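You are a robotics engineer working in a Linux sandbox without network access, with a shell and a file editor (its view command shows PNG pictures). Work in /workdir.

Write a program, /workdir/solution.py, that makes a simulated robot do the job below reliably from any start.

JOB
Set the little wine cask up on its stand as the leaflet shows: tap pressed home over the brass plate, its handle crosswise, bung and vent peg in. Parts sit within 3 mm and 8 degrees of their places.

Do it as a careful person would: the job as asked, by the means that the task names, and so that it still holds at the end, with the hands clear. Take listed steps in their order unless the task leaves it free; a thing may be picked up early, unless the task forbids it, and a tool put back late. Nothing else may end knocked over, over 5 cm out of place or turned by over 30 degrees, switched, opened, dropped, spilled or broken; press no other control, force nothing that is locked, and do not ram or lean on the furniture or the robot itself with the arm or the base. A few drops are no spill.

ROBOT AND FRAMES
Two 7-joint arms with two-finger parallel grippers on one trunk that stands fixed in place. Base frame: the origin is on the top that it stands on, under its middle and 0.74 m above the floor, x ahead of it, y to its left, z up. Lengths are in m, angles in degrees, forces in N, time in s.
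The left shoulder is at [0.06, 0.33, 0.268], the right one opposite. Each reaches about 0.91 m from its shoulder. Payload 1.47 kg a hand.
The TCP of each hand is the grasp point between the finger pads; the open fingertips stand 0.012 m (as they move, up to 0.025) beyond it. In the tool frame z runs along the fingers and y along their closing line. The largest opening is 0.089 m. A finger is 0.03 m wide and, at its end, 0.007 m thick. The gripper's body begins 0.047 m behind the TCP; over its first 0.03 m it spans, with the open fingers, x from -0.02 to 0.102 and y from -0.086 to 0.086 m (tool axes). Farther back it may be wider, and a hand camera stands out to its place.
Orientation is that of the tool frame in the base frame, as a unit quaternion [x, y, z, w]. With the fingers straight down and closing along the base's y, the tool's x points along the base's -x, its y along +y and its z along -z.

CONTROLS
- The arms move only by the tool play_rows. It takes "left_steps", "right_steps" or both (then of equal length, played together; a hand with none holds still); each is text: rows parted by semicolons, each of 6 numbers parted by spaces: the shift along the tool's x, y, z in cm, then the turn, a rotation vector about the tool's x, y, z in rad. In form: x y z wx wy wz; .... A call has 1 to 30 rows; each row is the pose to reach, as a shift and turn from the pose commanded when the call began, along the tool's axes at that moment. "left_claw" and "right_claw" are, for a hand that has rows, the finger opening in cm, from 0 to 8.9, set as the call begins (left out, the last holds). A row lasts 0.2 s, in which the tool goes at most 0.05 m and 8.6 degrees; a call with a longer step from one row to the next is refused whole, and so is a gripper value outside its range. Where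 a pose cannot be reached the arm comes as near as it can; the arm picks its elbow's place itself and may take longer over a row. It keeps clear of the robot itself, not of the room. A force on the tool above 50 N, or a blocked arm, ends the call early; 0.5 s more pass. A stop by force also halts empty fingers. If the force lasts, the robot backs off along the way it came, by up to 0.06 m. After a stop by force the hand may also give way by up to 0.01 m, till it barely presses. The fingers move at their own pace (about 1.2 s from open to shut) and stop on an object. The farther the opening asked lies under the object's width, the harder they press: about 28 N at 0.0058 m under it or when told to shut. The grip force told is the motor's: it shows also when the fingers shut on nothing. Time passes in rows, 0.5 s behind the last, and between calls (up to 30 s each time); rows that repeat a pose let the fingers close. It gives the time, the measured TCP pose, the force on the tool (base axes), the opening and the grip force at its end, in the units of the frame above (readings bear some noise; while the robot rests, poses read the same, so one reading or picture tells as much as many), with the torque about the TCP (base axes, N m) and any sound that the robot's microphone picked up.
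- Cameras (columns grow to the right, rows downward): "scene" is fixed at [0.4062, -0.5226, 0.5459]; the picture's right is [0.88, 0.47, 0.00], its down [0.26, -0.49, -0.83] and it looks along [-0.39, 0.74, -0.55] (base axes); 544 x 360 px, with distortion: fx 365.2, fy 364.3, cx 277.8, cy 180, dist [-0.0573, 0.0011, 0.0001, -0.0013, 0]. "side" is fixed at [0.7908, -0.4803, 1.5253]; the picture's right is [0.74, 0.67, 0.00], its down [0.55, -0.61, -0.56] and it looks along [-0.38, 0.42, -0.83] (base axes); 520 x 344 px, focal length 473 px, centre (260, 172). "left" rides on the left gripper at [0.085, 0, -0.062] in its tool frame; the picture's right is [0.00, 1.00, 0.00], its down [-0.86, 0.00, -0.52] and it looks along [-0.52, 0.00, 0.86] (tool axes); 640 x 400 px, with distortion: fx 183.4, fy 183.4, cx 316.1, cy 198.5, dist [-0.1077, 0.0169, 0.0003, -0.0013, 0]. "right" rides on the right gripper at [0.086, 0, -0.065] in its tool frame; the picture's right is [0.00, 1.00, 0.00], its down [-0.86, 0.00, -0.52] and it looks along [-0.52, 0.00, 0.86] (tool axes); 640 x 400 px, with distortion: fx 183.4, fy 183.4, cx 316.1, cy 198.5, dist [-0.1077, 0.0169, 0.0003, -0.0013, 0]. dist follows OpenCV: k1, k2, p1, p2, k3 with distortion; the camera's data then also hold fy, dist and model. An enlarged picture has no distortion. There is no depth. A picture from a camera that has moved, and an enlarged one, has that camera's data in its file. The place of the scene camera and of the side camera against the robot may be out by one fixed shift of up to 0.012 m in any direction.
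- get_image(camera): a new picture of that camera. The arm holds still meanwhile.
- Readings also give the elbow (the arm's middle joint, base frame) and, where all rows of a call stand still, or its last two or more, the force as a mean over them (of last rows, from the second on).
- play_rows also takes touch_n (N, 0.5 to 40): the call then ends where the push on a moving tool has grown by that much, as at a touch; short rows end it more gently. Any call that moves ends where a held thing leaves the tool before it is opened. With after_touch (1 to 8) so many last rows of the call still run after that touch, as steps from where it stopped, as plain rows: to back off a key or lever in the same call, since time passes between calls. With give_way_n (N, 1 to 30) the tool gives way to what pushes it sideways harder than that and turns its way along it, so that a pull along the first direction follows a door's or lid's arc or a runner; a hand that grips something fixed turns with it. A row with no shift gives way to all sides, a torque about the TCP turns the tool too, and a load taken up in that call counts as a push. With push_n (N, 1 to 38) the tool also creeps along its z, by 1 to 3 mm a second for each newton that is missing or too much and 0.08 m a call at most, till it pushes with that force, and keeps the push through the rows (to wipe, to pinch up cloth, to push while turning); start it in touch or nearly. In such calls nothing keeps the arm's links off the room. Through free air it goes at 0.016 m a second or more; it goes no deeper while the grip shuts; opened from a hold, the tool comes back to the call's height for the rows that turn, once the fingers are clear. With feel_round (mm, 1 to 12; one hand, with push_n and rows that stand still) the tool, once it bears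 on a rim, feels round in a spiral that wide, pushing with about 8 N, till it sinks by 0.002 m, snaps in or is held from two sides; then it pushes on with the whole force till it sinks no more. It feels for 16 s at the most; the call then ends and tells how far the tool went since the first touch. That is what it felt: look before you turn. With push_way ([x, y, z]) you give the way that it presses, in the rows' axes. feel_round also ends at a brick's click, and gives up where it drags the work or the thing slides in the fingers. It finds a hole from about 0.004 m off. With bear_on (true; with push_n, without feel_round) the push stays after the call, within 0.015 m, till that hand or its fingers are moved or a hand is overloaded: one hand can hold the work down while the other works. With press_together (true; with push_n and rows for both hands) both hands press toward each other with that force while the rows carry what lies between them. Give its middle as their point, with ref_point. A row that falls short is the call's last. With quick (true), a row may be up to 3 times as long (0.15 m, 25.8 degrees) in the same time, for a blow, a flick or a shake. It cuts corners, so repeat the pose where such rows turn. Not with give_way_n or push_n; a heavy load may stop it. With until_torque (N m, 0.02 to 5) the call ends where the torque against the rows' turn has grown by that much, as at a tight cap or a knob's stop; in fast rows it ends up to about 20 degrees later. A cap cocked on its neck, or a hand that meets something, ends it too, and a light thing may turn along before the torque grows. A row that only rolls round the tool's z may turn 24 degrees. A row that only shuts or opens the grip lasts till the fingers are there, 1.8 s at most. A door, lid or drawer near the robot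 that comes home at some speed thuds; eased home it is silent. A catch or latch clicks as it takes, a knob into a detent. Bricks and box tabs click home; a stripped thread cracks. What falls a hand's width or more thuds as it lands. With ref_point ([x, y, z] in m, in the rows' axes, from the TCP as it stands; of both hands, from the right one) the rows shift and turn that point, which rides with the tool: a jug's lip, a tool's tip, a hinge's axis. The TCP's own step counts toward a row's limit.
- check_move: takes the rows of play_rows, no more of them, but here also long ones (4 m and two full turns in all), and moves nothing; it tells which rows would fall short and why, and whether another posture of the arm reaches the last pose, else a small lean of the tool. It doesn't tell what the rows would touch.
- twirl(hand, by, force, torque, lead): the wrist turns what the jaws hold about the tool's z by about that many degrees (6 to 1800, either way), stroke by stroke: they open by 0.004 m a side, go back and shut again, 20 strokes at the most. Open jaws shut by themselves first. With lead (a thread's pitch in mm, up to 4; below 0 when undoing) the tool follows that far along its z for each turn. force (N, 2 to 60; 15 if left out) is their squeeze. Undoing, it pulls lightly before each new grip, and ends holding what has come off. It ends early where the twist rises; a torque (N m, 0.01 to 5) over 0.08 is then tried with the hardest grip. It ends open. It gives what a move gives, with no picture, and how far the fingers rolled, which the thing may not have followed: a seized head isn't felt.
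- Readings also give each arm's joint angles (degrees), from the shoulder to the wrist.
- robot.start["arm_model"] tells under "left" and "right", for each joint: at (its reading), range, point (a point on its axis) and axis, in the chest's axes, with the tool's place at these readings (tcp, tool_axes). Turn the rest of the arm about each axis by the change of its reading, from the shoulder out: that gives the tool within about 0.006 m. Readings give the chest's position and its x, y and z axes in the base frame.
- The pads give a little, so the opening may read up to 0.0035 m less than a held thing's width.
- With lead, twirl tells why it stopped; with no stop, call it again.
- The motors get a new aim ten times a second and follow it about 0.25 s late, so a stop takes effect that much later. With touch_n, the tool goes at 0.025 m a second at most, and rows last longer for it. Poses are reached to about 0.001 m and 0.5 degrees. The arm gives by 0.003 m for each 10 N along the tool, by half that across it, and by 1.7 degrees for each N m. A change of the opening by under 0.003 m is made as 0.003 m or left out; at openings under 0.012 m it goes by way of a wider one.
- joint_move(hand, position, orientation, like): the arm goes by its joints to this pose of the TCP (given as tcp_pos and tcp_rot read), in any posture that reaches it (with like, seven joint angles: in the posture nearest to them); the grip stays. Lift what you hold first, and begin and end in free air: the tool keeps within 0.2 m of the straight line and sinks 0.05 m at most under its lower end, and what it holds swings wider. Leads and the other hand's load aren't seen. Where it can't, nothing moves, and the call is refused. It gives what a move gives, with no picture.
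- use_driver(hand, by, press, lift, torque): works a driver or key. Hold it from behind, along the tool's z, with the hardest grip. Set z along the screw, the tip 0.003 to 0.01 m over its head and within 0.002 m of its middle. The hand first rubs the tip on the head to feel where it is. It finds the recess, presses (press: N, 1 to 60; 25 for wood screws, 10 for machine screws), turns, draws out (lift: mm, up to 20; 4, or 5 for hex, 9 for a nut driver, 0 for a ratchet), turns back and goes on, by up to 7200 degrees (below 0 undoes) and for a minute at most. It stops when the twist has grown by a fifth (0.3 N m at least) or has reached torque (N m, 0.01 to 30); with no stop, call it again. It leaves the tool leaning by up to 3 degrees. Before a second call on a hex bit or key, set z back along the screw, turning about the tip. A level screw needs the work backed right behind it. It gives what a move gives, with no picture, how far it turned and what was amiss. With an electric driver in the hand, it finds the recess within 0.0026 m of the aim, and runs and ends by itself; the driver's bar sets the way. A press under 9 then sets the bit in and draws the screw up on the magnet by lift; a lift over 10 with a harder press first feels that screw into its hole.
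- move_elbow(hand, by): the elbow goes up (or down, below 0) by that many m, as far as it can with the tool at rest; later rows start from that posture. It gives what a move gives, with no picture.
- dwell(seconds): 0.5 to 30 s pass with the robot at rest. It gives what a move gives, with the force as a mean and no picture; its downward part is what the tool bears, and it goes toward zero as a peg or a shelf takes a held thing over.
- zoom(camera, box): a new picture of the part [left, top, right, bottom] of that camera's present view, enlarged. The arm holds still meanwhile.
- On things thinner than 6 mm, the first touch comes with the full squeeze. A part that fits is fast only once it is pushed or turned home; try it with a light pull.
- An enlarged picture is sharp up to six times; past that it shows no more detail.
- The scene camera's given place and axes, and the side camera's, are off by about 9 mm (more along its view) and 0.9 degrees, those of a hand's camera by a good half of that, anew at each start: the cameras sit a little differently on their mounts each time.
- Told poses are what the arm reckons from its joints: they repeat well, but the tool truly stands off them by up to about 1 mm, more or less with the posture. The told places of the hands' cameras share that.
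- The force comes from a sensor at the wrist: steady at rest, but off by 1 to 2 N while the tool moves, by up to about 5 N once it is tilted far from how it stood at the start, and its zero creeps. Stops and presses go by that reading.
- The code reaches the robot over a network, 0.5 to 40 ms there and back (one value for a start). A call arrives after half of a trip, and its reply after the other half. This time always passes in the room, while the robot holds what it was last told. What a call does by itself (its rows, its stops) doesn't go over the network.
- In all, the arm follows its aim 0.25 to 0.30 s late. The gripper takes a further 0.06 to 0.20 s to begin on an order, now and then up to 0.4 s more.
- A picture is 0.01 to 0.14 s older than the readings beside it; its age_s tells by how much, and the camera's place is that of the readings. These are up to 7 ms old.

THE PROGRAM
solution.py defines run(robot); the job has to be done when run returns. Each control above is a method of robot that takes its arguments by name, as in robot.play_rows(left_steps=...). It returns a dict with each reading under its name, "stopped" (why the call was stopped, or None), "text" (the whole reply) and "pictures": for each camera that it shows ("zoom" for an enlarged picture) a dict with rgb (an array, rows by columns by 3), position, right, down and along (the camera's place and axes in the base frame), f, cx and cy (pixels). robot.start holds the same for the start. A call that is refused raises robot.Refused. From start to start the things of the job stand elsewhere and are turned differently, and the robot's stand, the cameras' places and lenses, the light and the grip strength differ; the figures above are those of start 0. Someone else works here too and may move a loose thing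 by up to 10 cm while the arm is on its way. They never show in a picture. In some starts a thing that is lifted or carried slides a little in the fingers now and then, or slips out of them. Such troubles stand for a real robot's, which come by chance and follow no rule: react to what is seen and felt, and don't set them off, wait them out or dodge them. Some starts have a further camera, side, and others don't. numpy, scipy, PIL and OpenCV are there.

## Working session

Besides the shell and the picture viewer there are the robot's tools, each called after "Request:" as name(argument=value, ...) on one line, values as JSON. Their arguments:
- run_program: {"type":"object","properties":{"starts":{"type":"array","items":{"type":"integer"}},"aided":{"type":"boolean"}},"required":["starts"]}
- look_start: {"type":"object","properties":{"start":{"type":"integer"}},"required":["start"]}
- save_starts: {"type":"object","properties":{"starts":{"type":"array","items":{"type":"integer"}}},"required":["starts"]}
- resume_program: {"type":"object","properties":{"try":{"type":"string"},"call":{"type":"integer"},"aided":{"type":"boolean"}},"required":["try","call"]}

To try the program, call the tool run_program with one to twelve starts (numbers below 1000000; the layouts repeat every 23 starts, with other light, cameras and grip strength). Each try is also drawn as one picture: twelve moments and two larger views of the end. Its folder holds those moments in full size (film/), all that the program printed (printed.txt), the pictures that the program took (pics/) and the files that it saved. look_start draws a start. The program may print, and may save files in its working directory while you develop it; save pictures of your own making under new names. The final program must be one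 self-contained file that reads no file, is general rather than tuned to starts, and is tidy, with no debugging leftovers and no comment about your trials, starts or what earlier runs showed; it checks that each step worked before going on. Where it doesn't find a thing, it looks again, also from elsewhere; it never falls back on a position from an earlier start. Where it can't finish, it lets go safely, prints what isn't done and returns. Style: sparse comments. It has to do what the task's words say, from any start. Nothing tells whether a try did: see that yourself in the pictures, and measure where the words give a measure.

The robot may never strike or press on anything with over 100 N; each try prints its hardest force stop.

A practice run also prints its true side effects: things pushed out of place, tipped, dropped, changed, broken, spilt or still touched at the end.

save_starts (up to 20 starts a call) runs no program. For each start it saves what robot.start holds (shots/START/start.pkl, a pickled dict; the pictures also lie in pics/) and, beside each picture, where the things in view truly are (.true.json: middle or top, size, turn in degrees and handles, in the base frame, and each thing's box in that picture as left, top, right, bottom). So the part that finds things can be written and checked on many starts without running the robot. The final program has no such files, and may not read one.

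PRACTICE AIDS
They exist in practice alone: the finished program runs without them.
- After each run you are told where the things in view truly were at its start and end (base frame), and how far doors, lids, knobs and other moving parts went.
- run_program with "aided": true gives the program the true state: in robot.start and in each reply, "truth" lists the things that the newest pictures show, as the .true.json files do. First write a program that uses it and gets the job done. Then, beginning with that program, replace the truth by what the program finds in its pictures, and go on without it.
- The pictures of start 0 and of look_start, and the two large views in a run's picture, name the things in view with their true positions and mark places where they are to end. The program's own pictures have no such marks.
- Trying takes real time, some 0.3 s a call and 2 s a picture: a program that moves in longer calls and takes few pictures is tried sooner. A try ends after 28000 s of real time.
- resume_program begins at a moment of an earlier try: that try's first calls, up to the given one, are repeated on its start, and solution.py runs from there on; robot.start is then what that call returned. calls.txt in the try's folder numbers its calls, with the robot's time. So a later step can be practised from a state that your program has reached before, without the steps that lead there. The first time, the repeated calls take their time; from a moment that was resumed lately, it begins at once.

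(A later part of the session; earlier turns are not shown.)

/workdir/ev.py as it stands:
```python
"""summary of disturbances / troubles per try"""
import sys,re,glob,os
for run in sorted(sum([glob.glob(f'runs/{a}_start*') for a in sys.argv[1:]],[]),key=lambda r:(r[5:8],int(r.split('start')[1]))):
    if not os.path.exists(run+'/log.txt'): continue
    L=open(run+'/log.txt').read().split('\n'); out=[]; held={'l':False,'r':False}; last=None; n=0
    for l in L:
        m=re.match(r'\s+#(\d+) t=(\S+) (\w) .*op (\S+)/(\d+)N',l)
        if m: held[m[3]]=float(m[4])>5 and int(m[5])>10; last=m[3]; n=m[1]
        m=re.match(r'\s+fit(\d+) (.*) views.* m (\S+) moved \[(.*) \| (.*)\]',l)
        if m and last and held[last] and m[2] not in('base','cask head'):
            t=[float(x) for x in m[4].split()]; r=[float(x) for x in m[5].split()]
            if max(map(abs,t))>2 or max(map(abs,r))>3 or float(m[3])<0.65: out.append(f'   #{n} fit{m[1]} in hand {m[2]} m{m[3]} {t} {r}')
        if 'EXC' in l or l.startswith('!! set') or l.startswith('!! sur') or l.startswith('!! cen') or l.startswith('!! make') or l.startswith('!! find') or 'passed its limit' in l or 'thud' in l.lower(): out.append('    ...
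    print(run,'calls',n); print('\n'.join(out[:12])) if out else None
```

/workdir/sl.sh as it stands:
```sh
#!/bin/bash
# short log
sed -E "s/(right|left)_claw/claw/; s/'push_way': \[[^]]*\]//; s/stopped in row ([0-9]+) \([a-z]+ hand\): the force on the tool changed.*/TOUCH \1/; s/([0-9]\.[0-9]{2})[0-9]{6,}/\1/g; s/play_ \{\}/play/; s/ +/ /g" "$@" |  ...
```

Request:
run_program(starts=[15,16,17,18,19,20,21,22,2,5,6,11])

```text
start 15: the program ran to its end; ended at 430 s after 320 calls; force stops 0; side effects: none; picture: runs/022_start15/film.png
truly, at the start (base frame, m): cask stand base middle [0.212, 0.127, 0.01], turned 88.0 degrees; cask saddle middle [0.16, -0.12, 0.034], turned 90.0 degrees; cask saddle middle [0.09, -0.12, 0.034], turned 90.0 degrees; notched rail middle [0.29, -0.13, 0.01], turned 95.0 degrees; little wine cask middle [0.01, 0.15, 0.07], turned 180.0 degrees; tap handle middle [0.175, 0.42, 0.02], turned -180.0 degrees; wooden bung middle [0.175, 0.475, 0.018], turned 90.0 degrees; vent peg middle [0.175, 0.525, 0.019], turned 90.0 degrees; brass tap middle [0.175, 0.345, 0.022], turned -180.0 degrees
truly, at the end (base frame, m): cask stand base middle [0.212, 0.126, 0.01], turned 88.0 degrees; cask saddle middle [0.212, 0.141, 0.039], turned 178.0 degrees; cask saddle middle [0.21, 0.06, 0.039], turned 178.0 degrees; notched rail middle [0.211, 0.101, 0.037], turned 89.0 degrees; little wine cask middle [0.211, 0.1, 0.115], turned 179.0 degrees; tap handle middle [0.213, 0.196, 0.097], turned 179.0 degrees; wooden bung middle [0.211, 0.1, 0.155], turned 89.0 degrees; vent peg middle [0.21, 0.1, 0.168], turned 88.0 degrees; brass tap middle [0.213, 0.176, 0.074], turned 179.0 degrees

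start 16: the program ran to its end; ended at 464 s after 370 calls; force stops 0; side effects: none; picture: runs/022_start16/film.png
truly, at the start (base frame, m): cask stand base middle [0.205, 0.171, 0.01], turned 84.0 degrees; cask saddle middle [0.16, -0.12, 0.034], turned 90.0 degrees; cask saddle middle [0.09, -0.12, 0.034], turned 90.0 degrees; notched rail middle [0.245, -0.026, 0.01], turned 114.0 degrees; little wine cask middle [0.01, 0.15, 0.07], turned -180.0 degrees; tap handle middle [0.175, 0.42, 0.02], turned -180.0 degrees; wooden bung middle [0.175, 0.475, 0.018], turned 90.0 degrees; vent peg middle [0.175, 0.525, 0.019], turned 90.0 degrees; brass tap middle [0.175, 0.345, 0.022], turned -180.0 degrees
truly, at the end (base frame, m): cask stand base middle [0.205, 0.171, 0.01], turned 84.0 degrees; cask saddle middle [0.206, 0.187, 0.039], turned 174.0 degrees; cask saddle middle [0.198, 0.107, 0.039], turned 174.0 degrees; notched rail middle [0.201, 0.146, 0.037], turned 84.0 degrees; little wine cask middle [0.202, 0.146, 0.115], turned 174.0 degrees; tap handle middle [0.211, 0.241, 0.097], turned 174.0 degrees; wooden bung middle [0.202, 0.145, 0.155], turned 85.0 degrees; vent peg middle [0.202, 0.146, 0.168], turned 60.0 degrees; brass tap middle [0.209, 0.221, 0.074], turned 174.0 degrees
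last look at the cask: the cask does not sit right

start 17: the program ran to its end; ended at 236 s after 188 calls; force stops 0; side effects: none; picture: runs/022_start17/film.png
truly, at the start (base frame, m): cask stand base middle [0.253, 0.151, 0.01], turned 75.0 degrees; cask saddle middle [0.21, -0.12, 0.034], turned 90.0 degrees; cask saddle middle [0.14, -0.12, 0.034], turned 90.0 degrees; notched rail middle [0.306, -0.095, 0.01], turned 108.0 degrees; little wine cask middle [0.06, 0.15, 0.07], turned 180.0 degrees; tap handle middle [0.225, 0.42, 0.02], turned -180.0 degrees; wooden bung middle [0.225, 0.475, 0.018], turned 90.0 degrees; vent peg middle [0.225, 0.525, 0.019], turned 90.0 degrees; brass tap middle [0.225, 0.345, 0.022], turned -180.0 degrees
truly, at the end (base frame, m): cask stand base middle [0.253, 0.151, 0.01], turned 75.0 degrees; cask saddle middle [0.257, 0.165, 0.039], turned 165.0 degrees; cask saddle middle [0.14, -0.046, 0.046], turned 90.0 degrees; notched rail middle [0.306, -0.095, 0.01], turned 108.0 degrees; little wine cask middle [0.06, 0.15, 0.07], turned 180.0 degrees; tap handle middle [0.225, 0.42, 0.02], turned -180.0 degrees; wooden bung middle [0.225, 0.475, 0.018], turned 90.0 degrees; vent peg middle [0.225, 0.525, 0.019], turned 90.0 degrees; brass tap middle [0.225, 0.345, 0.022], turned -180.0 degrees
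rear saddle in its slot: the saddle left the fingers
rear saddle in its slot: the saddle was not found
rear saddle in its slot: the saddle was not found
rear saddle in its slot: the saddle was not found
rear saddle in its slot: the saddle was not found
rear saddle in its slot: the saddle was not found
Not done: rear saddle in its slot; rail in the saddles; room at the tap's end; cask on the saddles; finding the fittings; tap pressed home; cask in the middle; handle in the tap; bung in; vent peg in; last look at the cask

start 18: the program ran to its end; ended at 532 s after 412 calls; force stops 1, the hardest at 52 N; side effects: none; picture: runs/022_start18/film.png
truly, at the start (base frame, m): cask stand base middle [0.257, 0.161, 0.01], turned 107.0 degrees; cask saddle middle [0.21, -0.12, 0.034], turned 90.0 degrees; cask saddle middle [0.14, -0.12, 0.034], turned 90.0 degrees; notched rail middle [0.328, -0.159, 0.01], turned 86.0 degrees; little wine cask middle [0.06, 0.15, 0.07], turned 180.0 degrees; tap handle middle [0.225, 0.42, 0.02], turned -180.0 degrees; wooden bung middle [0.225, 0.475, 0.018], turned 90.0 degrees; vent peg middle [0.225, 0.525, 0.019], turned 90.0 degrees; brass tap middle [0.225, 0.345, 0.022], turned -180.0 degrees
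truly, at the end (base frame, m): cask stand base middle [0.255, 0.161, 0.01], turned 107.0 degrees; cask saddle middle [0.25, 0.176, 0.039], turned -163.0 degrees; cask saddle middle [0.274, 0.099, 0.039], turned -163.0 degrees; notched rail middle [0.262, 0.137, 0.037], turned 107.0 degrees; little wine cask middle [0.262, 0.137, 0.116], turned -163.0 degrees; tap handle middle [0.234, 0.229, 0.098], turned -163.0 degrees; wooden bung middle [0.263, 0.137, 0.155], turned 107.0 degrees; vent peg middle [0.262, 0.137, 0.169], turned 108.0 degrees; brass tap middle [0.24, 0.209, 0.075], turned -163.0 degrees
tap pressed home: the left hand was stopped on its way
tap pressed home: the tap did not snap home

start 19: the program ran to its end; ended at 474 s after 330 calls; force stops 0; side effects: none; picture: runs/022_start19/film.png
truly, at the start (base frame, m): cask stand base middle [0.204, 0.174, 0.01], turned 92.0 degrees; cask saddle middle [0.21, -0.12, 0.034], turned 90.0 degrees; cask saddle middle [0.14, -0.12, 0.034], turned 90.0 degrees; notched rail middle [0.271, -0.17, 0.01], turned 85.0 degrees; little wine cask middle [0.06, 0.15, 0.07], turned -180.0 degrees; tap handle middle [0.225, 0.42, 0.02], turned -180.0 degrees; wooden bung middle [0.225, 0.475, 0.018], turned 90.0 degrees; vent peg middle [0.225, 0.525, 0.019], turned 90.0 degrees; brass tap middle [0.225, 0.345, 0.022], turned -180.0 degrees
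truly, at the end (base frame, m): cask stand base middle [0.203, 0.178, 0.01], turned 93.0 degrees; cask saddle middle [0.202, 0.194, 0.039], turned -177.0 degrees; cask saddle middle [0.207, 0.113, 0.039], turned -177.0 degrees; notched rail middle [0.204, 0.153, 0.037], turned 93.0 degrees; little wine cask middle [0.205, 0.153, 0.116], turned -177.0 degrees; tap handle middle [0.2, 0.249, 0.098], turned -177.0 degrees; wooden bung middle [0.205, 0.153, 0.155], turned 93.0 degrees; vent peg middle [0.205, 0.153, 0.168], turned 95.0 degrees; brass tap middle [0.201, 0.229, 0.075], turned -177.0 degrees
rail in the saddles: the rail did not go in

start 20: the program ran to its end; ended at 441 s after 316 calls; force stops 0; side effects: none; picture: runs/022_start20/film.png
truly, at the start (base frame, m): cask stand base middle [0.204, 0.129, 0.01], turned 79.0 degrees; cask saddle middle [0.16, -0.12, 0.034], turned 90.0 degrees; cask saddle middle [0.09, -0.12, 0.034], turned 90.0 degrees; notched rail middle [0.241, -0.158, 0.01], turned 80.0 degrees; little wine cask middle [0.01, 0.15, 0.07], turned -180.0 degrees; tap handle middle [0.175, 0.42, 0.02], turned -180.0 degrees; wooden bung middle [0.175, 0.475, 0.018], turned 90.0 degrees; vent peg middle [0.175, 0.525, 0.019], turned 90.0 degrees; brass tap middle [0.175, 0.345, 0.022], turned -180.0 degrees
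truly, at the end (base frame, m): cask stand base middle [0.205, 0.132, 0.01], turned 80.0 degrees; cask saddle middle [0.208, 0.147, 0.039], turned 170.0 degrees; cask saddle middle [0.193, 0.068, 0.039], turned 170.0 degrees; notched rail middle [0.201, 0.107, 0.037], turned 80.0 degrees; little wine cask middle [0.201, 0.108, 0.116], turned 169.0 degrees; tap handle middle [0.219, 0.203, 0.098], turned 169.0 degrees; wooden bung middle [0.201, 0.108, 0.155], turned 80.0 degrees; vent peg middle [0.201, 0.108, 0.168], turned 80.0 degrees; brass tap middle [0.214, 0.183, 0.075], turned 169.0 degrees

start 21: the program ran to its end; ended at 433 s after 336 calls; force stops 0; side effects: none; picture: runs/022_start21/film.png
truly, at the start (base frame, m): cask stand base middle [0.213, 0.175, 0.01], turned 103.0 degrees; cask saddle middle [0.16, -0.12, 0.034], turned 90.0 degrees; cask saddle middle [0.09, -0.12, 0.034], turned 90.0 degrees; notched rail middle [0.24, -0.049, 0.01], turned 102.0 degrees; little wine cask middle [0.01, 0.15, 0.07], turned -180.0 degrees; tap handle middle [0.175, 0.42, 0.02], turned -180.0 degrees; wooden bung middle [0.175, 0.475, 0.018], turned 90.0 degrees; vent peg middle [0.175, 0.525, 0.019], turned 90.0 degrees; brass tap middle [0.175, 0.345, 0.022], turned -180.0 degrees
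truly, at the end (base frame, m): cask stand base middle [0.222, 0.175, 0.01], turned 105.0 degrees; cask saddle middle [0.217, 0.19, 0.039], turned -165.0 degrees; cask saddle middle [0.238, 0.112, 0.039], turned -165.0 degrees; notched rail middle [0.228, 0.151, 0.037], turned 106.0 degrees; little wine cask middle [0.228, 0.15, 0.116], turned -165.0 degrees; tap handle middle [0.202, 0.242, 0.097], turned -165.0 degrees; wooden bung middle [0.228, 0.15, 0.155], turned 105.0 degrees; vent peg middle [0.228, 0.15, 0.169], turned 106.0 degrees; brass tap middle [0.208, 0.223, 0.074], turned -165.0 degrees

start 22: the program ran to its end; ended at 328 s after 239 calls; force stops 0; side effects: none; picture: runs/022_start22/film.png
truly, at the start (base frame, m): cask stand base middle [0.254, 0.187, 0.01], turned 92.0 degrees; cask saddle middle [0.21, -0.12, 0.034], turned 90.0 degrees; cask saddle middle [0.14, -0.12, 0.034], turned 90.0 degrees; notched rail middle [0.299, -0.023, 0.01], turned 72.0 degrees; little wine cask middle [0.06, 0.15, 0.07], turned 180.0 degrees; tap handle middle [0.225, 0.42, 0.02], turned -180.0 degrees; wooden bung middle [0.225, 0.475, 0.018], turned 90.0 degrees; vent peg middle [0.225, 0.525, 0.019], turned 90.0 degrees; brass tap middle [0.225, 0.345, 0.022], turned -180.0 degrees
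truly, at the end (base frame, m): cask stand base middle [0.246, 0.192, 0.01], turned 93.0 degrees; cask saddle middle [0.245, 0.207, 0.039], turned -177.0 degrees; cask saddle middle [0.248, 0.128, 0.039], turned -178.0 degrees; notched rail middle [0.246, 0.167, 0.037], turned 93.0 degrees; little wine cask middle [0.171, 0.022, 0.046], turned -79.0 degrees; tap handle middle [0.225, 0.42, 0.02], turned -180.0 degrees; wooden bung middle [0.225, 0.475, 0.018], turned 90.0 degrees; vent peg middle [0.225, 0.525, 0.019], turned 90.0 degrees; brass tap middle [0.225, 0.345, 0.022], turned -180.0 degrees
cask on the saddles: the cask left the fingers
cask on the saddles: the cask was not found
cask on the saddles: the cask was not found
cask on the saddles: the cask was not found
cask on the saddles: the cask was not found
cask on the saddles: the cask was not found
Not done: cask on the saddles; finding the fittings; tap pressed home; cask in the middle; handle in the tap; bung in; vent peg in; last look at the cask

start 2: the program ran to its end; ended at 430 s after 318 calls; force stops 0; side effects: none; picture: runs/022_start2/film.png
truly, at the start (base frame, m): cask stand base middle [0.239, 0.109, 0.01], turned 117.0 degrees; cask saddle middle [0.21, -0.12, 0.034], turned 90.0 degrees; cask saddle middle [0.14, -0.12, 0.034], turned 90.0 degrees; notched rail middle [0.263, -0.13, 0.01], turned 102.0 degrees; little wine cask middle [0.06, 0.15, 0.07], turned -180.0 degrees; tap handle middle [0.225, 0.42, 0.02], turned -180.0 degrees; wooden bung middle [0.225, 0.475, 0.018], turned 90.0 degrees; vent peg middle [0.225, 0.525, 0.019], turned 90.0 degrees; brass tap middle [0.225, 0.345, 0.022], turned -180.0 degrees
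truly, at the end (base frame, m): cask stand base middle [0.24, 0.109, 0.01], turned 117.0 degrees; cask saddle middle [0.233, 0.123, 0.039], turned -153.0 degrees; cask saddle middle [0.269, 0.051, 0.039], turned -153.0 degrees; notched rail middle [0.251, 0.087, 0.037], turned 117.0 degrees; little wine cask middle [0.251, 0.087, 0.116], turned -153.0 degrees; tap handle middle [0.208, 0.173, 0.098], turned -154.0 degrees; wooden bung middle [0.251, 0.087, 0.155], turned 116.0 degrees; vent peg middle [0.251, 0.087, 0.168], turned 117.0 degrees; brass tap middle [0.216, 0.154, 0.075], turned -153.0 degrees

start 5: the program ran to its end; ended at 495 s after 384 calls; force stops 0; side effects: none; picture: runs/022_start5/film.png
truly, at the start (base frame, m): cask stand base middle [0.228, 0.136, 0.01], turned 78.0 degrees; cask saddle middle [0.21, -0.12, 0.034], turned 90.0 degrees; cask saddle middle [0.14, -0.12, 0.034], turned 90.0 degrees; notched rail middle [0.335, -0.137, 0.01], turned 78.0 degrees; little wine cask middle [0.06, 0.15, 0.07], turned 180.0 degrees; tap handle middle [0.225, 0.42, 0.02], turned -180.0 degrees; wooden bung middle [0.225, 0.475, 0.018], turned 90.0 degrees; vent peg middle [0.225, 0.525, 0.019], turned 90.0 degrees; brass tap middle [0.225, 0.345, 0.022], turned -180.0 degrees
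truly, at the end (base frame, m): cask stand base middle [0.228, 0.136, 0.01], turned 78.0 degrees; cask saddle middle [0.231, 0.151, 0.039], turned 168.0 degrees; cask saddle middle [0.215, 0.072, 0.039], turned 168.0 degrees; notched rail middle [0.224, 0.112, 0.037], turned 78.0 degrees; little wine cask middle [0.223, 0.111, 0.116], turned 168.0 degrees; tap handle middle [0.243, 0.205, 0.098], turned 168.0 degrees; wooden bung middle [0.223, 0.111, 0.155], turned 78.0 degrees; vent peg middle [0.223, 0.111, 0.168], turned 78.0 degrees; brass tap middle [0.238, 0.186, 0.075], turned 168.0 degrees
rail in the saddles: the rail was not found
rail in the saddles: the rail does not sit right

start 6: the program ran to its end; ended at 426 s after 330 calls; force stops 0; side effects: none; picture: runs/022_start6/film.png
truly, at the start (base frame, m): cask stand base middle [0.22, 0.105, 0.01], turned 94.0 degrees; cask saddle middle [0.21, -0.12, 0.034], turned 90.0 degrees; cask saddle middle [0.14, -0.12, 0.034], turned 90.0 degrees; notched rail middle [0.297, -0.148, 0.01], turned 115.0 degrees; little wine cask middle [0.06, 0.15, 0.07], turned -180.0 degrees; tap handle middle [0.225, 0.42, 0.02], turned -180.0 degrees; wooden bung middle [0.225, 0.475, 0.018], turned 90.0 degrees; vent peg middle [0.225, 0.525, 0.019], turned 90.0 degrees; brass tap middle [0.225, 0.345, 0.022], turned -180.0 degrees
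truly, at the end (base frame, m): cask stand base middle [0.22, 0.105, 0.01], turned 94.0 degrees; cask saddle middle [0.219, 0.121, 0.039], turned -176.0 degrees; cask saddle middle [0.224, 0.04, 0.039], turned -176.0 degrees; notched rail middle [0.221, 0.08, 0.037], turned 94.0 degrees; little wine cask middle [0.221, 0.079, 0.115], turned -176.0 degrees; tap handle middle [0.215, 0.175, 0.097], turned -176.0 degrees; wooden bung middle [0.222, 0.079, 0.155], turned 94.0 degrees; vent peg middle [0.221, 0.079, 0.168], turned 92.0 degrees; brass tap middle [0.216, 0.155, 0.074], turned -176.0 degrees

start 11: the program ran to its end; ended at 457 s after 351 calls; force stops 0; side effects: none; picture: runs/022_start11/film.png
truly, at the start (base frame, m): cask stand base middle [0.161, 0.104, 0.01], turned 84.0 degrees; cask saddle middle [0.16, -0.12, 0.034], turned 90.0 degrees; cask saddle middle [0.09, -0.12, 0.034], turned 90.0 degrees; notched rail middle [0.263, -0.165, 0.01], turned 107.0 degrees; little wine cask middle [0.01, 0.15, 0.07], turned -180.0 degrees; tap handle middle [0.175, 0.42, 0.02], turned -180.0 degrees; wooden bung middle [0.175, 0.475, 0.018], turned 90.0 degrees; vent peg middle [0.175, 0.525, 0.019], turned 90.0 degrees; brass tap middle [0.175, 0.345, 0.022], turned -180.0 degrees
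truly, at the end (base frame, m): cask stand base middle [0.161, 0.104, 0.01], turned 84.0 degrees; cask saddle middle [0.162, 0.119, 0.039], turned 174.0 degrees; cask saddle middle [0.154, 0.039, 0.039], turned 174.0 degrees; notched rail middle [0.157, 0.079, 0.037], turned 85.0 degrees; little wine cask middle [0.158, 0.078, 0.115], turned 175.0 degrees; tap handle middle [0.167, 0.173, 0.097], turned 175.0 degrees; wooden bung middle [0.158, 0.077, 0.155], turned 85.0 degrees; vent peg middle [0.158, 0.078, 0.168], turned 85.0 degrees; brass tap middle [0.165, 0.153, 0.074], turned 175.0 degrees
```

```bash
cd /workdir; python3 ev.py 022; for s in 17 22; do grep -n -B6 -A1 "EXC.*left the fingers" runs/022_start$s/log.txt | ./sl.sh; done
```

```text
runs/022_start2 calls 318
   #38 fit029 in hand saddle m0.81 [0.11, -0.11, 4.18] [0.34, -0.26, -0.07]
   #38 fit030 in hand saddle m0.62 [0.15, -0.12, 3.72] [-0.15, 0.23, -0.02]
   #38 fit031 in hand saddle m0.57 [0.45, -0.1, -2.67] [-0.15, -0.08, -0.01]
   #64 fit037 in hand saddle m0.82 [-0.04, -0.04, 2.7] [0.02, 0.72, 0.16]
   #64 fit038 in hand saddle m0.82 [-0.27, -0.07, 4.33] [0.56, -0.11, 0.01]
   #64 fit039 in hand saddle m0.67 [-0.28, -0.08, 3.14] [-0.23, 0.75, 0.04]
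   #64 fit040 in hand saddle m0.57 [0.35, -0.1, -2.31] [-0.27, -0.23, 0.01]
   #86 fit047 in hand rail m0.86 [-0.23, -0.15, 5.33] [0.11, -0.01, 0.19]
   #86 fit048 in hand rail m0.77 [-0.13, -0.15, 8.82] [0.2, -1.95, 0.19]
   #86 fit049 in hand rail m0.51 [-0.23, -0.1, -0.51] [-0.18, -0.29, -0.01]
   #112 fit063 in hand cask m0.91 [-0.4, -1.09, 5.01] [-0.17, -0.22, 0.03]
   #112 fit064 in hand cask m0.91 [-0.39, -1.11, 10.0] [-0.18, -0.22, 0.03]
runs/022_start5 calls 384
   #39 fit035 in hand saddle m0.90 [0.66, 0.17, 4.35] [-0.53, 0.04, -0.17]
   #39 fit036 in hand saddle m0.87 [0.57, 0.15, 8.9] [-0.51, -0.05, -0.17]
   #39 fit037 in hand saddle m0.63 [0.31, 0.11, 7.79] [0.12, -2.03, -0.17]
   #62 fit044 in hand saddle m0.93 [0.31, 0.03, 4.29] [-0.12, -0.12, -0.08]
   #62 fit045 in hand saddle m0.92 [0.28, 0.02, 8.94] [-0.11, -0.24, -0.09]
   #62 fit046 in hand saddle m0.77 [0.35, 0.03, 12.17] [-0.06, -0.9, -0.1]
   #96 !! set_on_base the rail was not found
   #130 fit131 in hand rail m0.91 [-0.22, 0.21, 3.88] [-0.13, 0.64, -0.14]
   #130 fit132 in hand rail m0.89 [-0.5, 0.2, 8.62] [-0.11, 0.74, -0.14]
   #130 fit133 in hand rail m0.61 [0.15, 0.01, 10.61] [-0.05, -1.8, 0.07]
   #146 !! set_on_base the rail does not sit right
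   #157 fit140 in hand rail m0.90 [1.62, 0.21, -1.14] [-0.18, 5.27, -0.19]
runs/022_start6 calls 330
   #37 fit029 in hand saddle m0.93 [-0.43, 0.1, 4.21] [-0.23, -0.03, 0.0]
   #37 fit030 in hand saddle m0.91 [-0.46, 0.12, 9.0] [-0.22, -0.1, -0.0]
   #37 fit031 in hand saddle m0.60 [0.05, 0.07, -2.15] [-0.19, -0.69, 0.02]
   #60 fit038 in hand saddle m0.92 [-0.62, 0.19, 4.39] [0.05, -0.26, 0.21]
   #60 fit039 in hand saddle m0.92 [-0.67, 0.18, 8.97] [0.04, -0.45, 0.2]
   #84 fit047 in hand rail m0.96 [-0.7, 0.09, 4.92] [-0.01, 0.29, 0.1]
   #84 fit048 in hand rail m0.96 [-0.81, 0.08, 9.78] [-0.0, 0.37, 0.09]
   #84 fit049 in hand rail m0.61 [0.51, 0.12, -1.86] [-0.01, 0.33, 0.1]
   #109 fit062 in hand cask m0.91 [-0.02, -0.33, 4.92] [-0.09, 0.06, 0.24]
   #109 fit063 in hand cask m0.91 [-0.02, -0.32, 9.91] [-0.09, 0.06, 0.24]
   #109 fit064 in hand cask m0.39 [0.02, 2.12, 3.22] [1.98, 0.01, 0.13]
   #151 fit081 in hand tap m0.86 [-0.1, -0.19, 0.67] [-0.2, -1.15, 5.52]
runs/022_start11 calls 351
   #37 fit028 in hand saddle m0.87 [0.43, -0.2, -4.97] [0.05, -2.17, 0.21]
   #37 fit030 in hand saddle m0.90 [0.29, -0.26, 4.18] [0.1, -2.42, 0.31]
   #37 fit031 in hand saddle m0.90 [0.35, -0.26, 8.62] [0.14, -2.94, 0.31]
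   #59 fit038 in hand saddle m0.91 [-0.63, -0.09, 3.86] [-0.13, -0.23, 0.28]
   #59 fit039 in hand saddle m0.91 [-0.64, -0.09, 8.65] [-0.12, -0.29, 0.28]
   #59 fit040 in hand saddle m0.86 [-0.65, -0.09, 12.78] [-0.06, -0.69, 0.27]
   #80 fit047 in hand rail m0.91 [-0.43, -0.42, 4.69] [0.24, 0.16, 0.46]
   #80 fit048 in hand rail m0.91 [-0.58, -0.44, 9.54] [0.24, 0.21, 0.45]
   #80 fit049 in hand rail m0.55 [-0.79, 0.05, 4.47] [-0.05, -2.72, 0.14]
   #105 fit062 in hand cask m0.92 [-0.56, -0.45, 4.82] [-0.08, -0.11, 0.07]
   #105 fit063 in hand cask m0.92 [-0.57, -0.43, 9.81] [-0.09, -0.11, 0.07]
   #105 fit064 in hand cask m0.39 [0.26, 1.85, 5.46] [-2.19, 0.14, 0.4]
runs/022_start15 calls 320
   #38 fit029 in hand saddle m0.88 [-0.91, -0.12, 3.55] [-0.2, -0.66, 0.01]
   #38 fit030 in hand saddle m0.86 [-0.94, -0.12, 8.28] [-0.21, -0.75, -0.0]
   #38 fit031 in hand saddle m0.72 [-0.7, -0.11, 11.91] [-0.15, -1.4, -0.0]
   #61 fit038 in hand saddle m0.90 [-0.53, -0.15, 3.52] [0.14, -0.74, 0.25]
   #61 fit039 in hand saddle m0.90 [-0.53, -0.15, 8.31] [0.14, -0.81, 0.25]
   #61 fit040 in hand saddle m0.86 [-0.49, -0.14, 13.0] [0.15, -0.94, 0.25]
   #86 fit047 in hand rail m0.93 [-1.04, -0.06, 4.78] [0.05, 0.1, 0.39]
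   #86 fit048 in hand rail m0.94 [-1.16, -0.07, 9.62] [0.04, 0.17, 0.39]
   #86 fit049 in hand rail m0.68 [-0.41, 0.15, 10.7] [-0.07, -2.96, 0.15]
   #113 fit063 in hand cask m0.89 [-0.18, 0.44, 5.38] [-0.32, 0.14, 0.12]
   #113 fit064 in hand cask m0.42 [-0.0, -0.91, 5.82] [-1.5, -0.02, 0.03]
   #113 fit065 in hand cask m0.38 [0.02, 2.64, 3.71] [1.56, -0.06, 0.07]
runs/022_start16 calls 370
   #36 fit028 in hand saddle m0.90 [-0.19, -0.23, -4.98] [0.29, -0.85, 0.35]
   #36 fit030 in hand saddle m0.88 [-0.21, -0.24, 4.39] [0.26, -1.21, 0.33]
   #36 fit031 in hand saddle m0.88 [-0.27, -0.24, 9.2] [0.26, -1.25, 0.33]
   #60 fit037 in hand saddle m0.86 [0.37, -0.24, -5.31] [0.24, -1.57, -0.02]
   #60 fit039 in hand saddle m0.89 [0.36, -0.25, 4.0] [0.22, -1.88, -0.01]
   #60 fit040 in hand saddle m0.48 [-0.29, -0.13, -0.73] [0.05, -0.53, -0.24]
   #83 fit047 in hand rail m0.81 [-0.67, -0.78, 2.74] [0.45, 0.92, 0.25]
   #83 fit048 in hand rail m0.45 [0.52, -0.08, -2.33] [0.06, 0.95, -0.22]
   #83 fit049 in hand rail m0.52 [0.85, 0.06, -2.63] [0.01, 1.06, -0.12]
   #111 fit062 in hand cask m0.89 [-0.52, -0.17, 5.32] [-0.18, -0.26, 0.25]
   #111 fit063 in hand cask m0.88 [-0.52, -0.17, 10.3] [-0.19, -0.26, 0.25]
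   #111 fit064 in hand cask m0.36 [0.25, 1.93, 5.43] [-1.77, -0.04, 0.54]
runs/022_start17 calls 188
   #40 fit028 in hand saddle m0.88 [-0.55, -0.1, -8.12] [0.27, -0.18, 0.14]
   #40 fit029 in hand saddle m0.91 [-0.55, -0.13, -3.76] [0.26, -0.48, 0.12]
   #40 fit031 in hand saddle m0.90 [-0.72, -0.17, 5.53] [0.25, -0.65, 0.09]
   #61 EXC #62 right play_rows (139.8 -119.5 135.1 | yaw -90.01 tilt 168.22) the saddle left the fingers | stopped in row 4 (right hand): the held thing left the tool; the comma
   #61 !! set_on_base the saddle left the fingers
   #88 !! set_on_base the saddle was not found
   #112 !! set_on_base the saddle was not found
   #136 !! set_on_base the saddle was not found
   #162 !! set_on_base the saddle was not found
   #186 !! set_on_base the saddle was not found
runs/022_start18 calls 412
   #40 fit035 in hand saddle m0.91 [-0.48, -0.08, 4.11] [0.48, -0.26, -0.03]
   #40 fit036 in hand saddle m0.89 [-0.55, -0.08, 8.96] [0.48, -0.28, -0.02]
   #40 fit037 in hand saddle m0.84 [-0.51, -0.07, 12.98] [0.43, -0.73, -0.04]
   #62 fit044 in hand saddle m0.93 [-0.25, -0.11, 4.45] [0.58, -0.19, 0.03]
   #62 fit045 in hand saddle m0.92 [-0.32, -0.1, 9.27] [0.57, -0.21, 0.03]
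   #62 fit046 in hand saddle m0.88 [-0.33, -0.08, 13.53] [0.53, -0.52, 0.02]
   #88 fit061 in hand rail m0.93 [-0.57, -0.27, 4.48] [0.04, 0.35, 0.11]
   #88 fit062 in hand rail m0.93 [-0.72, -0.25, 9.31] [0.04, 0.43, 0.11]
   #88 fit063 in hand rail m0.54 [-0.31, 0.13, 9.31] [-0.05, -3.1, -0.32]
   #113 fit076 in hand cask m0.90 [-0.14, -0.56, 5.17] [0.18, -0.02, -0.06]
   #113 fit077 in hand cask m0.91 [-0.12, -0.57, 10.15] [0.15, -0.01, -0.06]
   #113 fit078 in hand cask m0.38 [-0.02, 1.76, 5.26] [2.07, -0.06, -0.03]
runs/022_start19 calls 330
   #37 fit029 in hand saddle m0.95 [-0.97, -0.38, 3.72] [0.46, -0.87, -0.21]
   #37 fit030 in hand saddle m0.95 [-0.99, -0.39, 8.49] [0.45, -0.95, -0.23]
   #37 fit031 in hand saddle m0.65 [-0.4, -0.33, 6.77] [0.08, -3.6, -0.24]
   #62 fit038 in hand saddle m0.94 [-0.63, -0.32, 4.2] [0.6, -0.8, -0.15]
   #62 fit039 in hand saddle m0.94 [-0.65, -0.3, 8.99] [0.58, -0.88, -0.15]
   #62 fit040 in hand saddle m0.63 [-0.45, -0.2, 6.32] [0.11, -3.64, -0.11]
   #84 fit047 in hand rail m0.93 [-0.85, -0.17, 4.35] [0.13, 0.02, -0.15]
   #84 fit048 in hand rail m0.93 [-0.93, -0.19, 9.2] [0.13, 0.06, -0.15]
   #84 fit049 in hand rail m0.76 [-1.26, 0.06, 8.19] [-0.01, -3.22, -0.14]
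   #94 !! set_on_base the rail did not go in
   #97 fit055 in hand rail m0.89 [-0.07, -0.01, 4.87] [0.02, 0.07, -0.01]
   #97 fit056 in hand rail m0.88 [-0.21, -0.04, 9.65] [0.02, 0.15, -0.03]
runs/022_start20 calls 316
   #37 fit028 in hand saddle m0.85 [0.34, 0.25, -4.48] [-0.32, -1.12, 0.04]
   #37 fit030 in hand saddle m0.86 [0.18, 0.25, 4.48] [-0.31, -1.46, 0.06]
   #37 fit031 in hand saddle m0.50 [-0.38, 0.13, -1.57] [-0.18, 0.27, 0.17]
   #61 fit039 in hand saddle m0.86 [0.12, 0.27, 4.49] [-0.42, -0.25, 0.02]
   #61 fit040 in hand saddle m0.49 [0.14, 0.16, 1.71] [-0.21, -0.26, 0.26]
   #61 fit041 in hand saddle m0.54 [0.48, 0.16, -2.69] [-0.27, -0.63, 0.18]
   #84 fit049 in hand rail m0.84 [-0.38, 0.51, 4.85] [-0.39, 0.41, -0.4]
   #84 fit050 in hand rail m0.79 [-0.64, 0.46, 9.49] [-0.37, 0.55, -0.34]
   #84 fit051 in hand rail m0.52 [-1.01, -0.0, 3.88] [0.01, -5.22, -0.11]
   #110 fit065 in hand cask m0.88 [0.65, -1.19, 5.67] [-0.01, 0.24, -0.31]
   #110 fit066 in hand cask m0.88 [0.68, -1.19, 10.66] [-0.02, 0.24, -0.31]
   #110 fit067 in hand cask m0.32 [-0.22, 1.25, 4.06] [-1.9, -0.0, -0.43]
runs/022_start21 calls 336
   #37 fit029 in hand saddle m0.91 [-0.14, -0.07, 3.91] [0.15, -0.39, 0.48]
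   #37 fit030 in hand saddle m0.87 [-0.2, -0.06, 8.61] [0.15, -0.47, 0.49]
   #37 fit031 in hand saddle m0.48 [-0.18, 0.1, 0.2] [-0.03, -0.34, 0.15]
   #59 fit038 in hand saddle m0.94 [-0.41, 0.08, 3.86] [0.08, -0.23, 0.43]
   #59 fit039 in hand saddle m0.91 [-0.42, 0.1, 8.55] [0.08, -0.33, 0.41]
   #59 fit040 in hand saddle m0.48 [-0.28, 0.08, 0.38] [-0.05, -0.25, 0.29]
   #82 fit047 in hand rail m0.73 [-0.07, 0.1, 2.46] [-0.01, -2.07, 0.66]
   #82 fit048 in hand rail m0.71 [-0.21, 0.12, 6.94] [-0.01, -2.3, 0.64]
   #82 fit049 in hand rail m0.45 [0.26, -0.1, -0.28] [0.05, 1.33, 0.53]
   #121 fit068 in hand cask m0.90 [-0.11, -0.15, 5.17] [-0.31, -0.05, 0.38]
   #121 fit069 in hand cask m0.90 [-0.09, -0.17, 10.15] [-0.28, -0.05, 0.38]
   #121 fit070 in hand cask m0.34 [-0.09, 2.36, 3.8] [1.74, -0.06, 0.01]
runs/022_start22 calls 239
   #38 fit029 in hand saddle m0.91 [0.57, 0.01, 4.24] [-0.05, -0.29, -0.19]
   #38 fit030 in hand saddle m0.90 [0.49, 0.01, 9.01] [-0.05, -0.29, -0.17]
   #38 fit031 in hand saddle m0.85 [0.41, 0.0, 13.63] [-0.05, -0.38, -0.14]
   #65 fit040 in hand saddle m0.89 [0.69, 0.04, -5.85] [0.15, -0.98, -0.11]
   #65 fit042 in hand saddle m0.91 [0.77, 0.1, 3.22] [0.13, -1.49, -0.1]
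   #65 fit043 in hand saddle m0.90 [0.7, 0.11, 7.89] [0.12, -1.54, -0.06]
   #89 fit050 in hand rail m0.92 [-0.7, -0.41, 4.45] [0.2, 0.48, -0.29]
   #89 fit051 in hand rail m0.91 [-0.91, -0.4, 9.19] [0.23, 0.56, -0.28]
   #89 fit052 in hand rail m0.71 [-1.57, 0.18, 7.9] [-0.18, -2.51, -0.55]
   #111 EXC #112 right play_rows (60.2 149.7 221.9 | yaw -0.23 tilt 179.54) the cask left the fingers | stopped in row 4 (right hand): the held thing left the tool; the commanded
   #111 !! set_on_base the cask left the fingers
   #138 !! set_on_base the cask was not found
89- #56 t=82.8 r play (140.1 -119.3 111.9 | yaw -90.00 tilt 167.98) F [-0.3 -0.3 0.1] M [ 0.05 -0.06 0.02] op 32.5/0N 
90- fit036 saddle views [57] (140.2 -120.1 0.0 | yaw -89.93 tilt 0.07) m 0.81 moved [0.37 -0.04 0.00 | 0.04 -0.05 0.12]
91- #58 t=83.9 r play (140.1 -120.4 77.3 | yaw -90.00 tilt 167.98) F [-0.3 0. 0.1] M [ 0. -0.05 0.02] op 32.5/0N 
92- #59 t=86.2 r play_ {'touch_n': 5} (139.9 -120.2 42.1 | yaw -90.00 tilt 168.14) F [-0.3 0.2 1. ] M [-0.01 -0.06 0.01] op 32.5/0N TOUCH 7
93- #60 t=87.8 r play_ {'claw': 0} (139.9 -120.1 42.5 | yaw -90.00 tilt 168.14) F [-0.3 -0.3 1.8] M [ 0.03 -0.04 0.01] op 11.9/28N 
94- #61 t=90.1 r play_ {'touch_n': 15} (139.6 -120.4 67.1 | yaw -90.00 tilt 168.14) F [-0.1 -0.2 -0.3] M [ 0.03 -0.03 0.01] op 11.9/28N 
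95: EXC #62 right play_rows (139.8 -119.5 135.1 | yaw -90.01 tilt 168.22) the saddle left the fingers | stopped in row 4 (right hand): the held thing left the tool; the commanded pose is now the measured 
96-!! set_on_base the saddle left the fingers
164- #106 t=155.0 r joint {} (60.0 149.9 193.9 | yaw 0.00 tilt 179.77) F [ 0. -0.1 0.3] M [0.02 0. 0.01] op 77.9/0N [ 51. 5. 40. 118. -4. 58. 93.]
165- fit063 cask views [107] (60.5 149.9 57.8 | yaw 89.77 tilt 0.25) m 0.87 moved [-0.34 -0.04 0.09 | 0.02 -0.24 -0.28]
166- #108 t=156.5 r play (59.9 150.0 164.8 | yaw -0.00 tilt 179.84) F [ 0. -0.2 0.5] M [ 0.01 -0.02 0.01] op 77.9/0N 
167- #109 t=158.2 r play_ {'touch_n': 5} (60.3 149.1 134.6 | yaw -0.00 tilt 179.84) F [ 0.3 -0.1 0.5] M [0. 0.03 0.01] op 77.9/0N 
168- #110 t=160.0 r play_ {'claw': 0} (60.1 149.3 134.4 | yaw 0.00 tilt 179.59) F [ 0.4 -0.5 0.7] M [ 0.03 0. -0.01] op 54.0/27N 
169- #111 t=162.3 r play_ {'touch_n': 15} (60.3 149.5 160.0 | yaw 0.00 tilt 179.59) F [ 0.3 -0.1 -4.2] M [ 0. 0.03 -0.01] op 54.0/28N 
170: EXC #112 right play_rows (60.2 149.7 221.9 | yaw -0.23 tilt 179.54) the cask left the fingers | stopped in row 4 (right hand): the held thing left the tool; the commanded pose is now the measured 
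171-!! set_on_base the cask left the fingers
```

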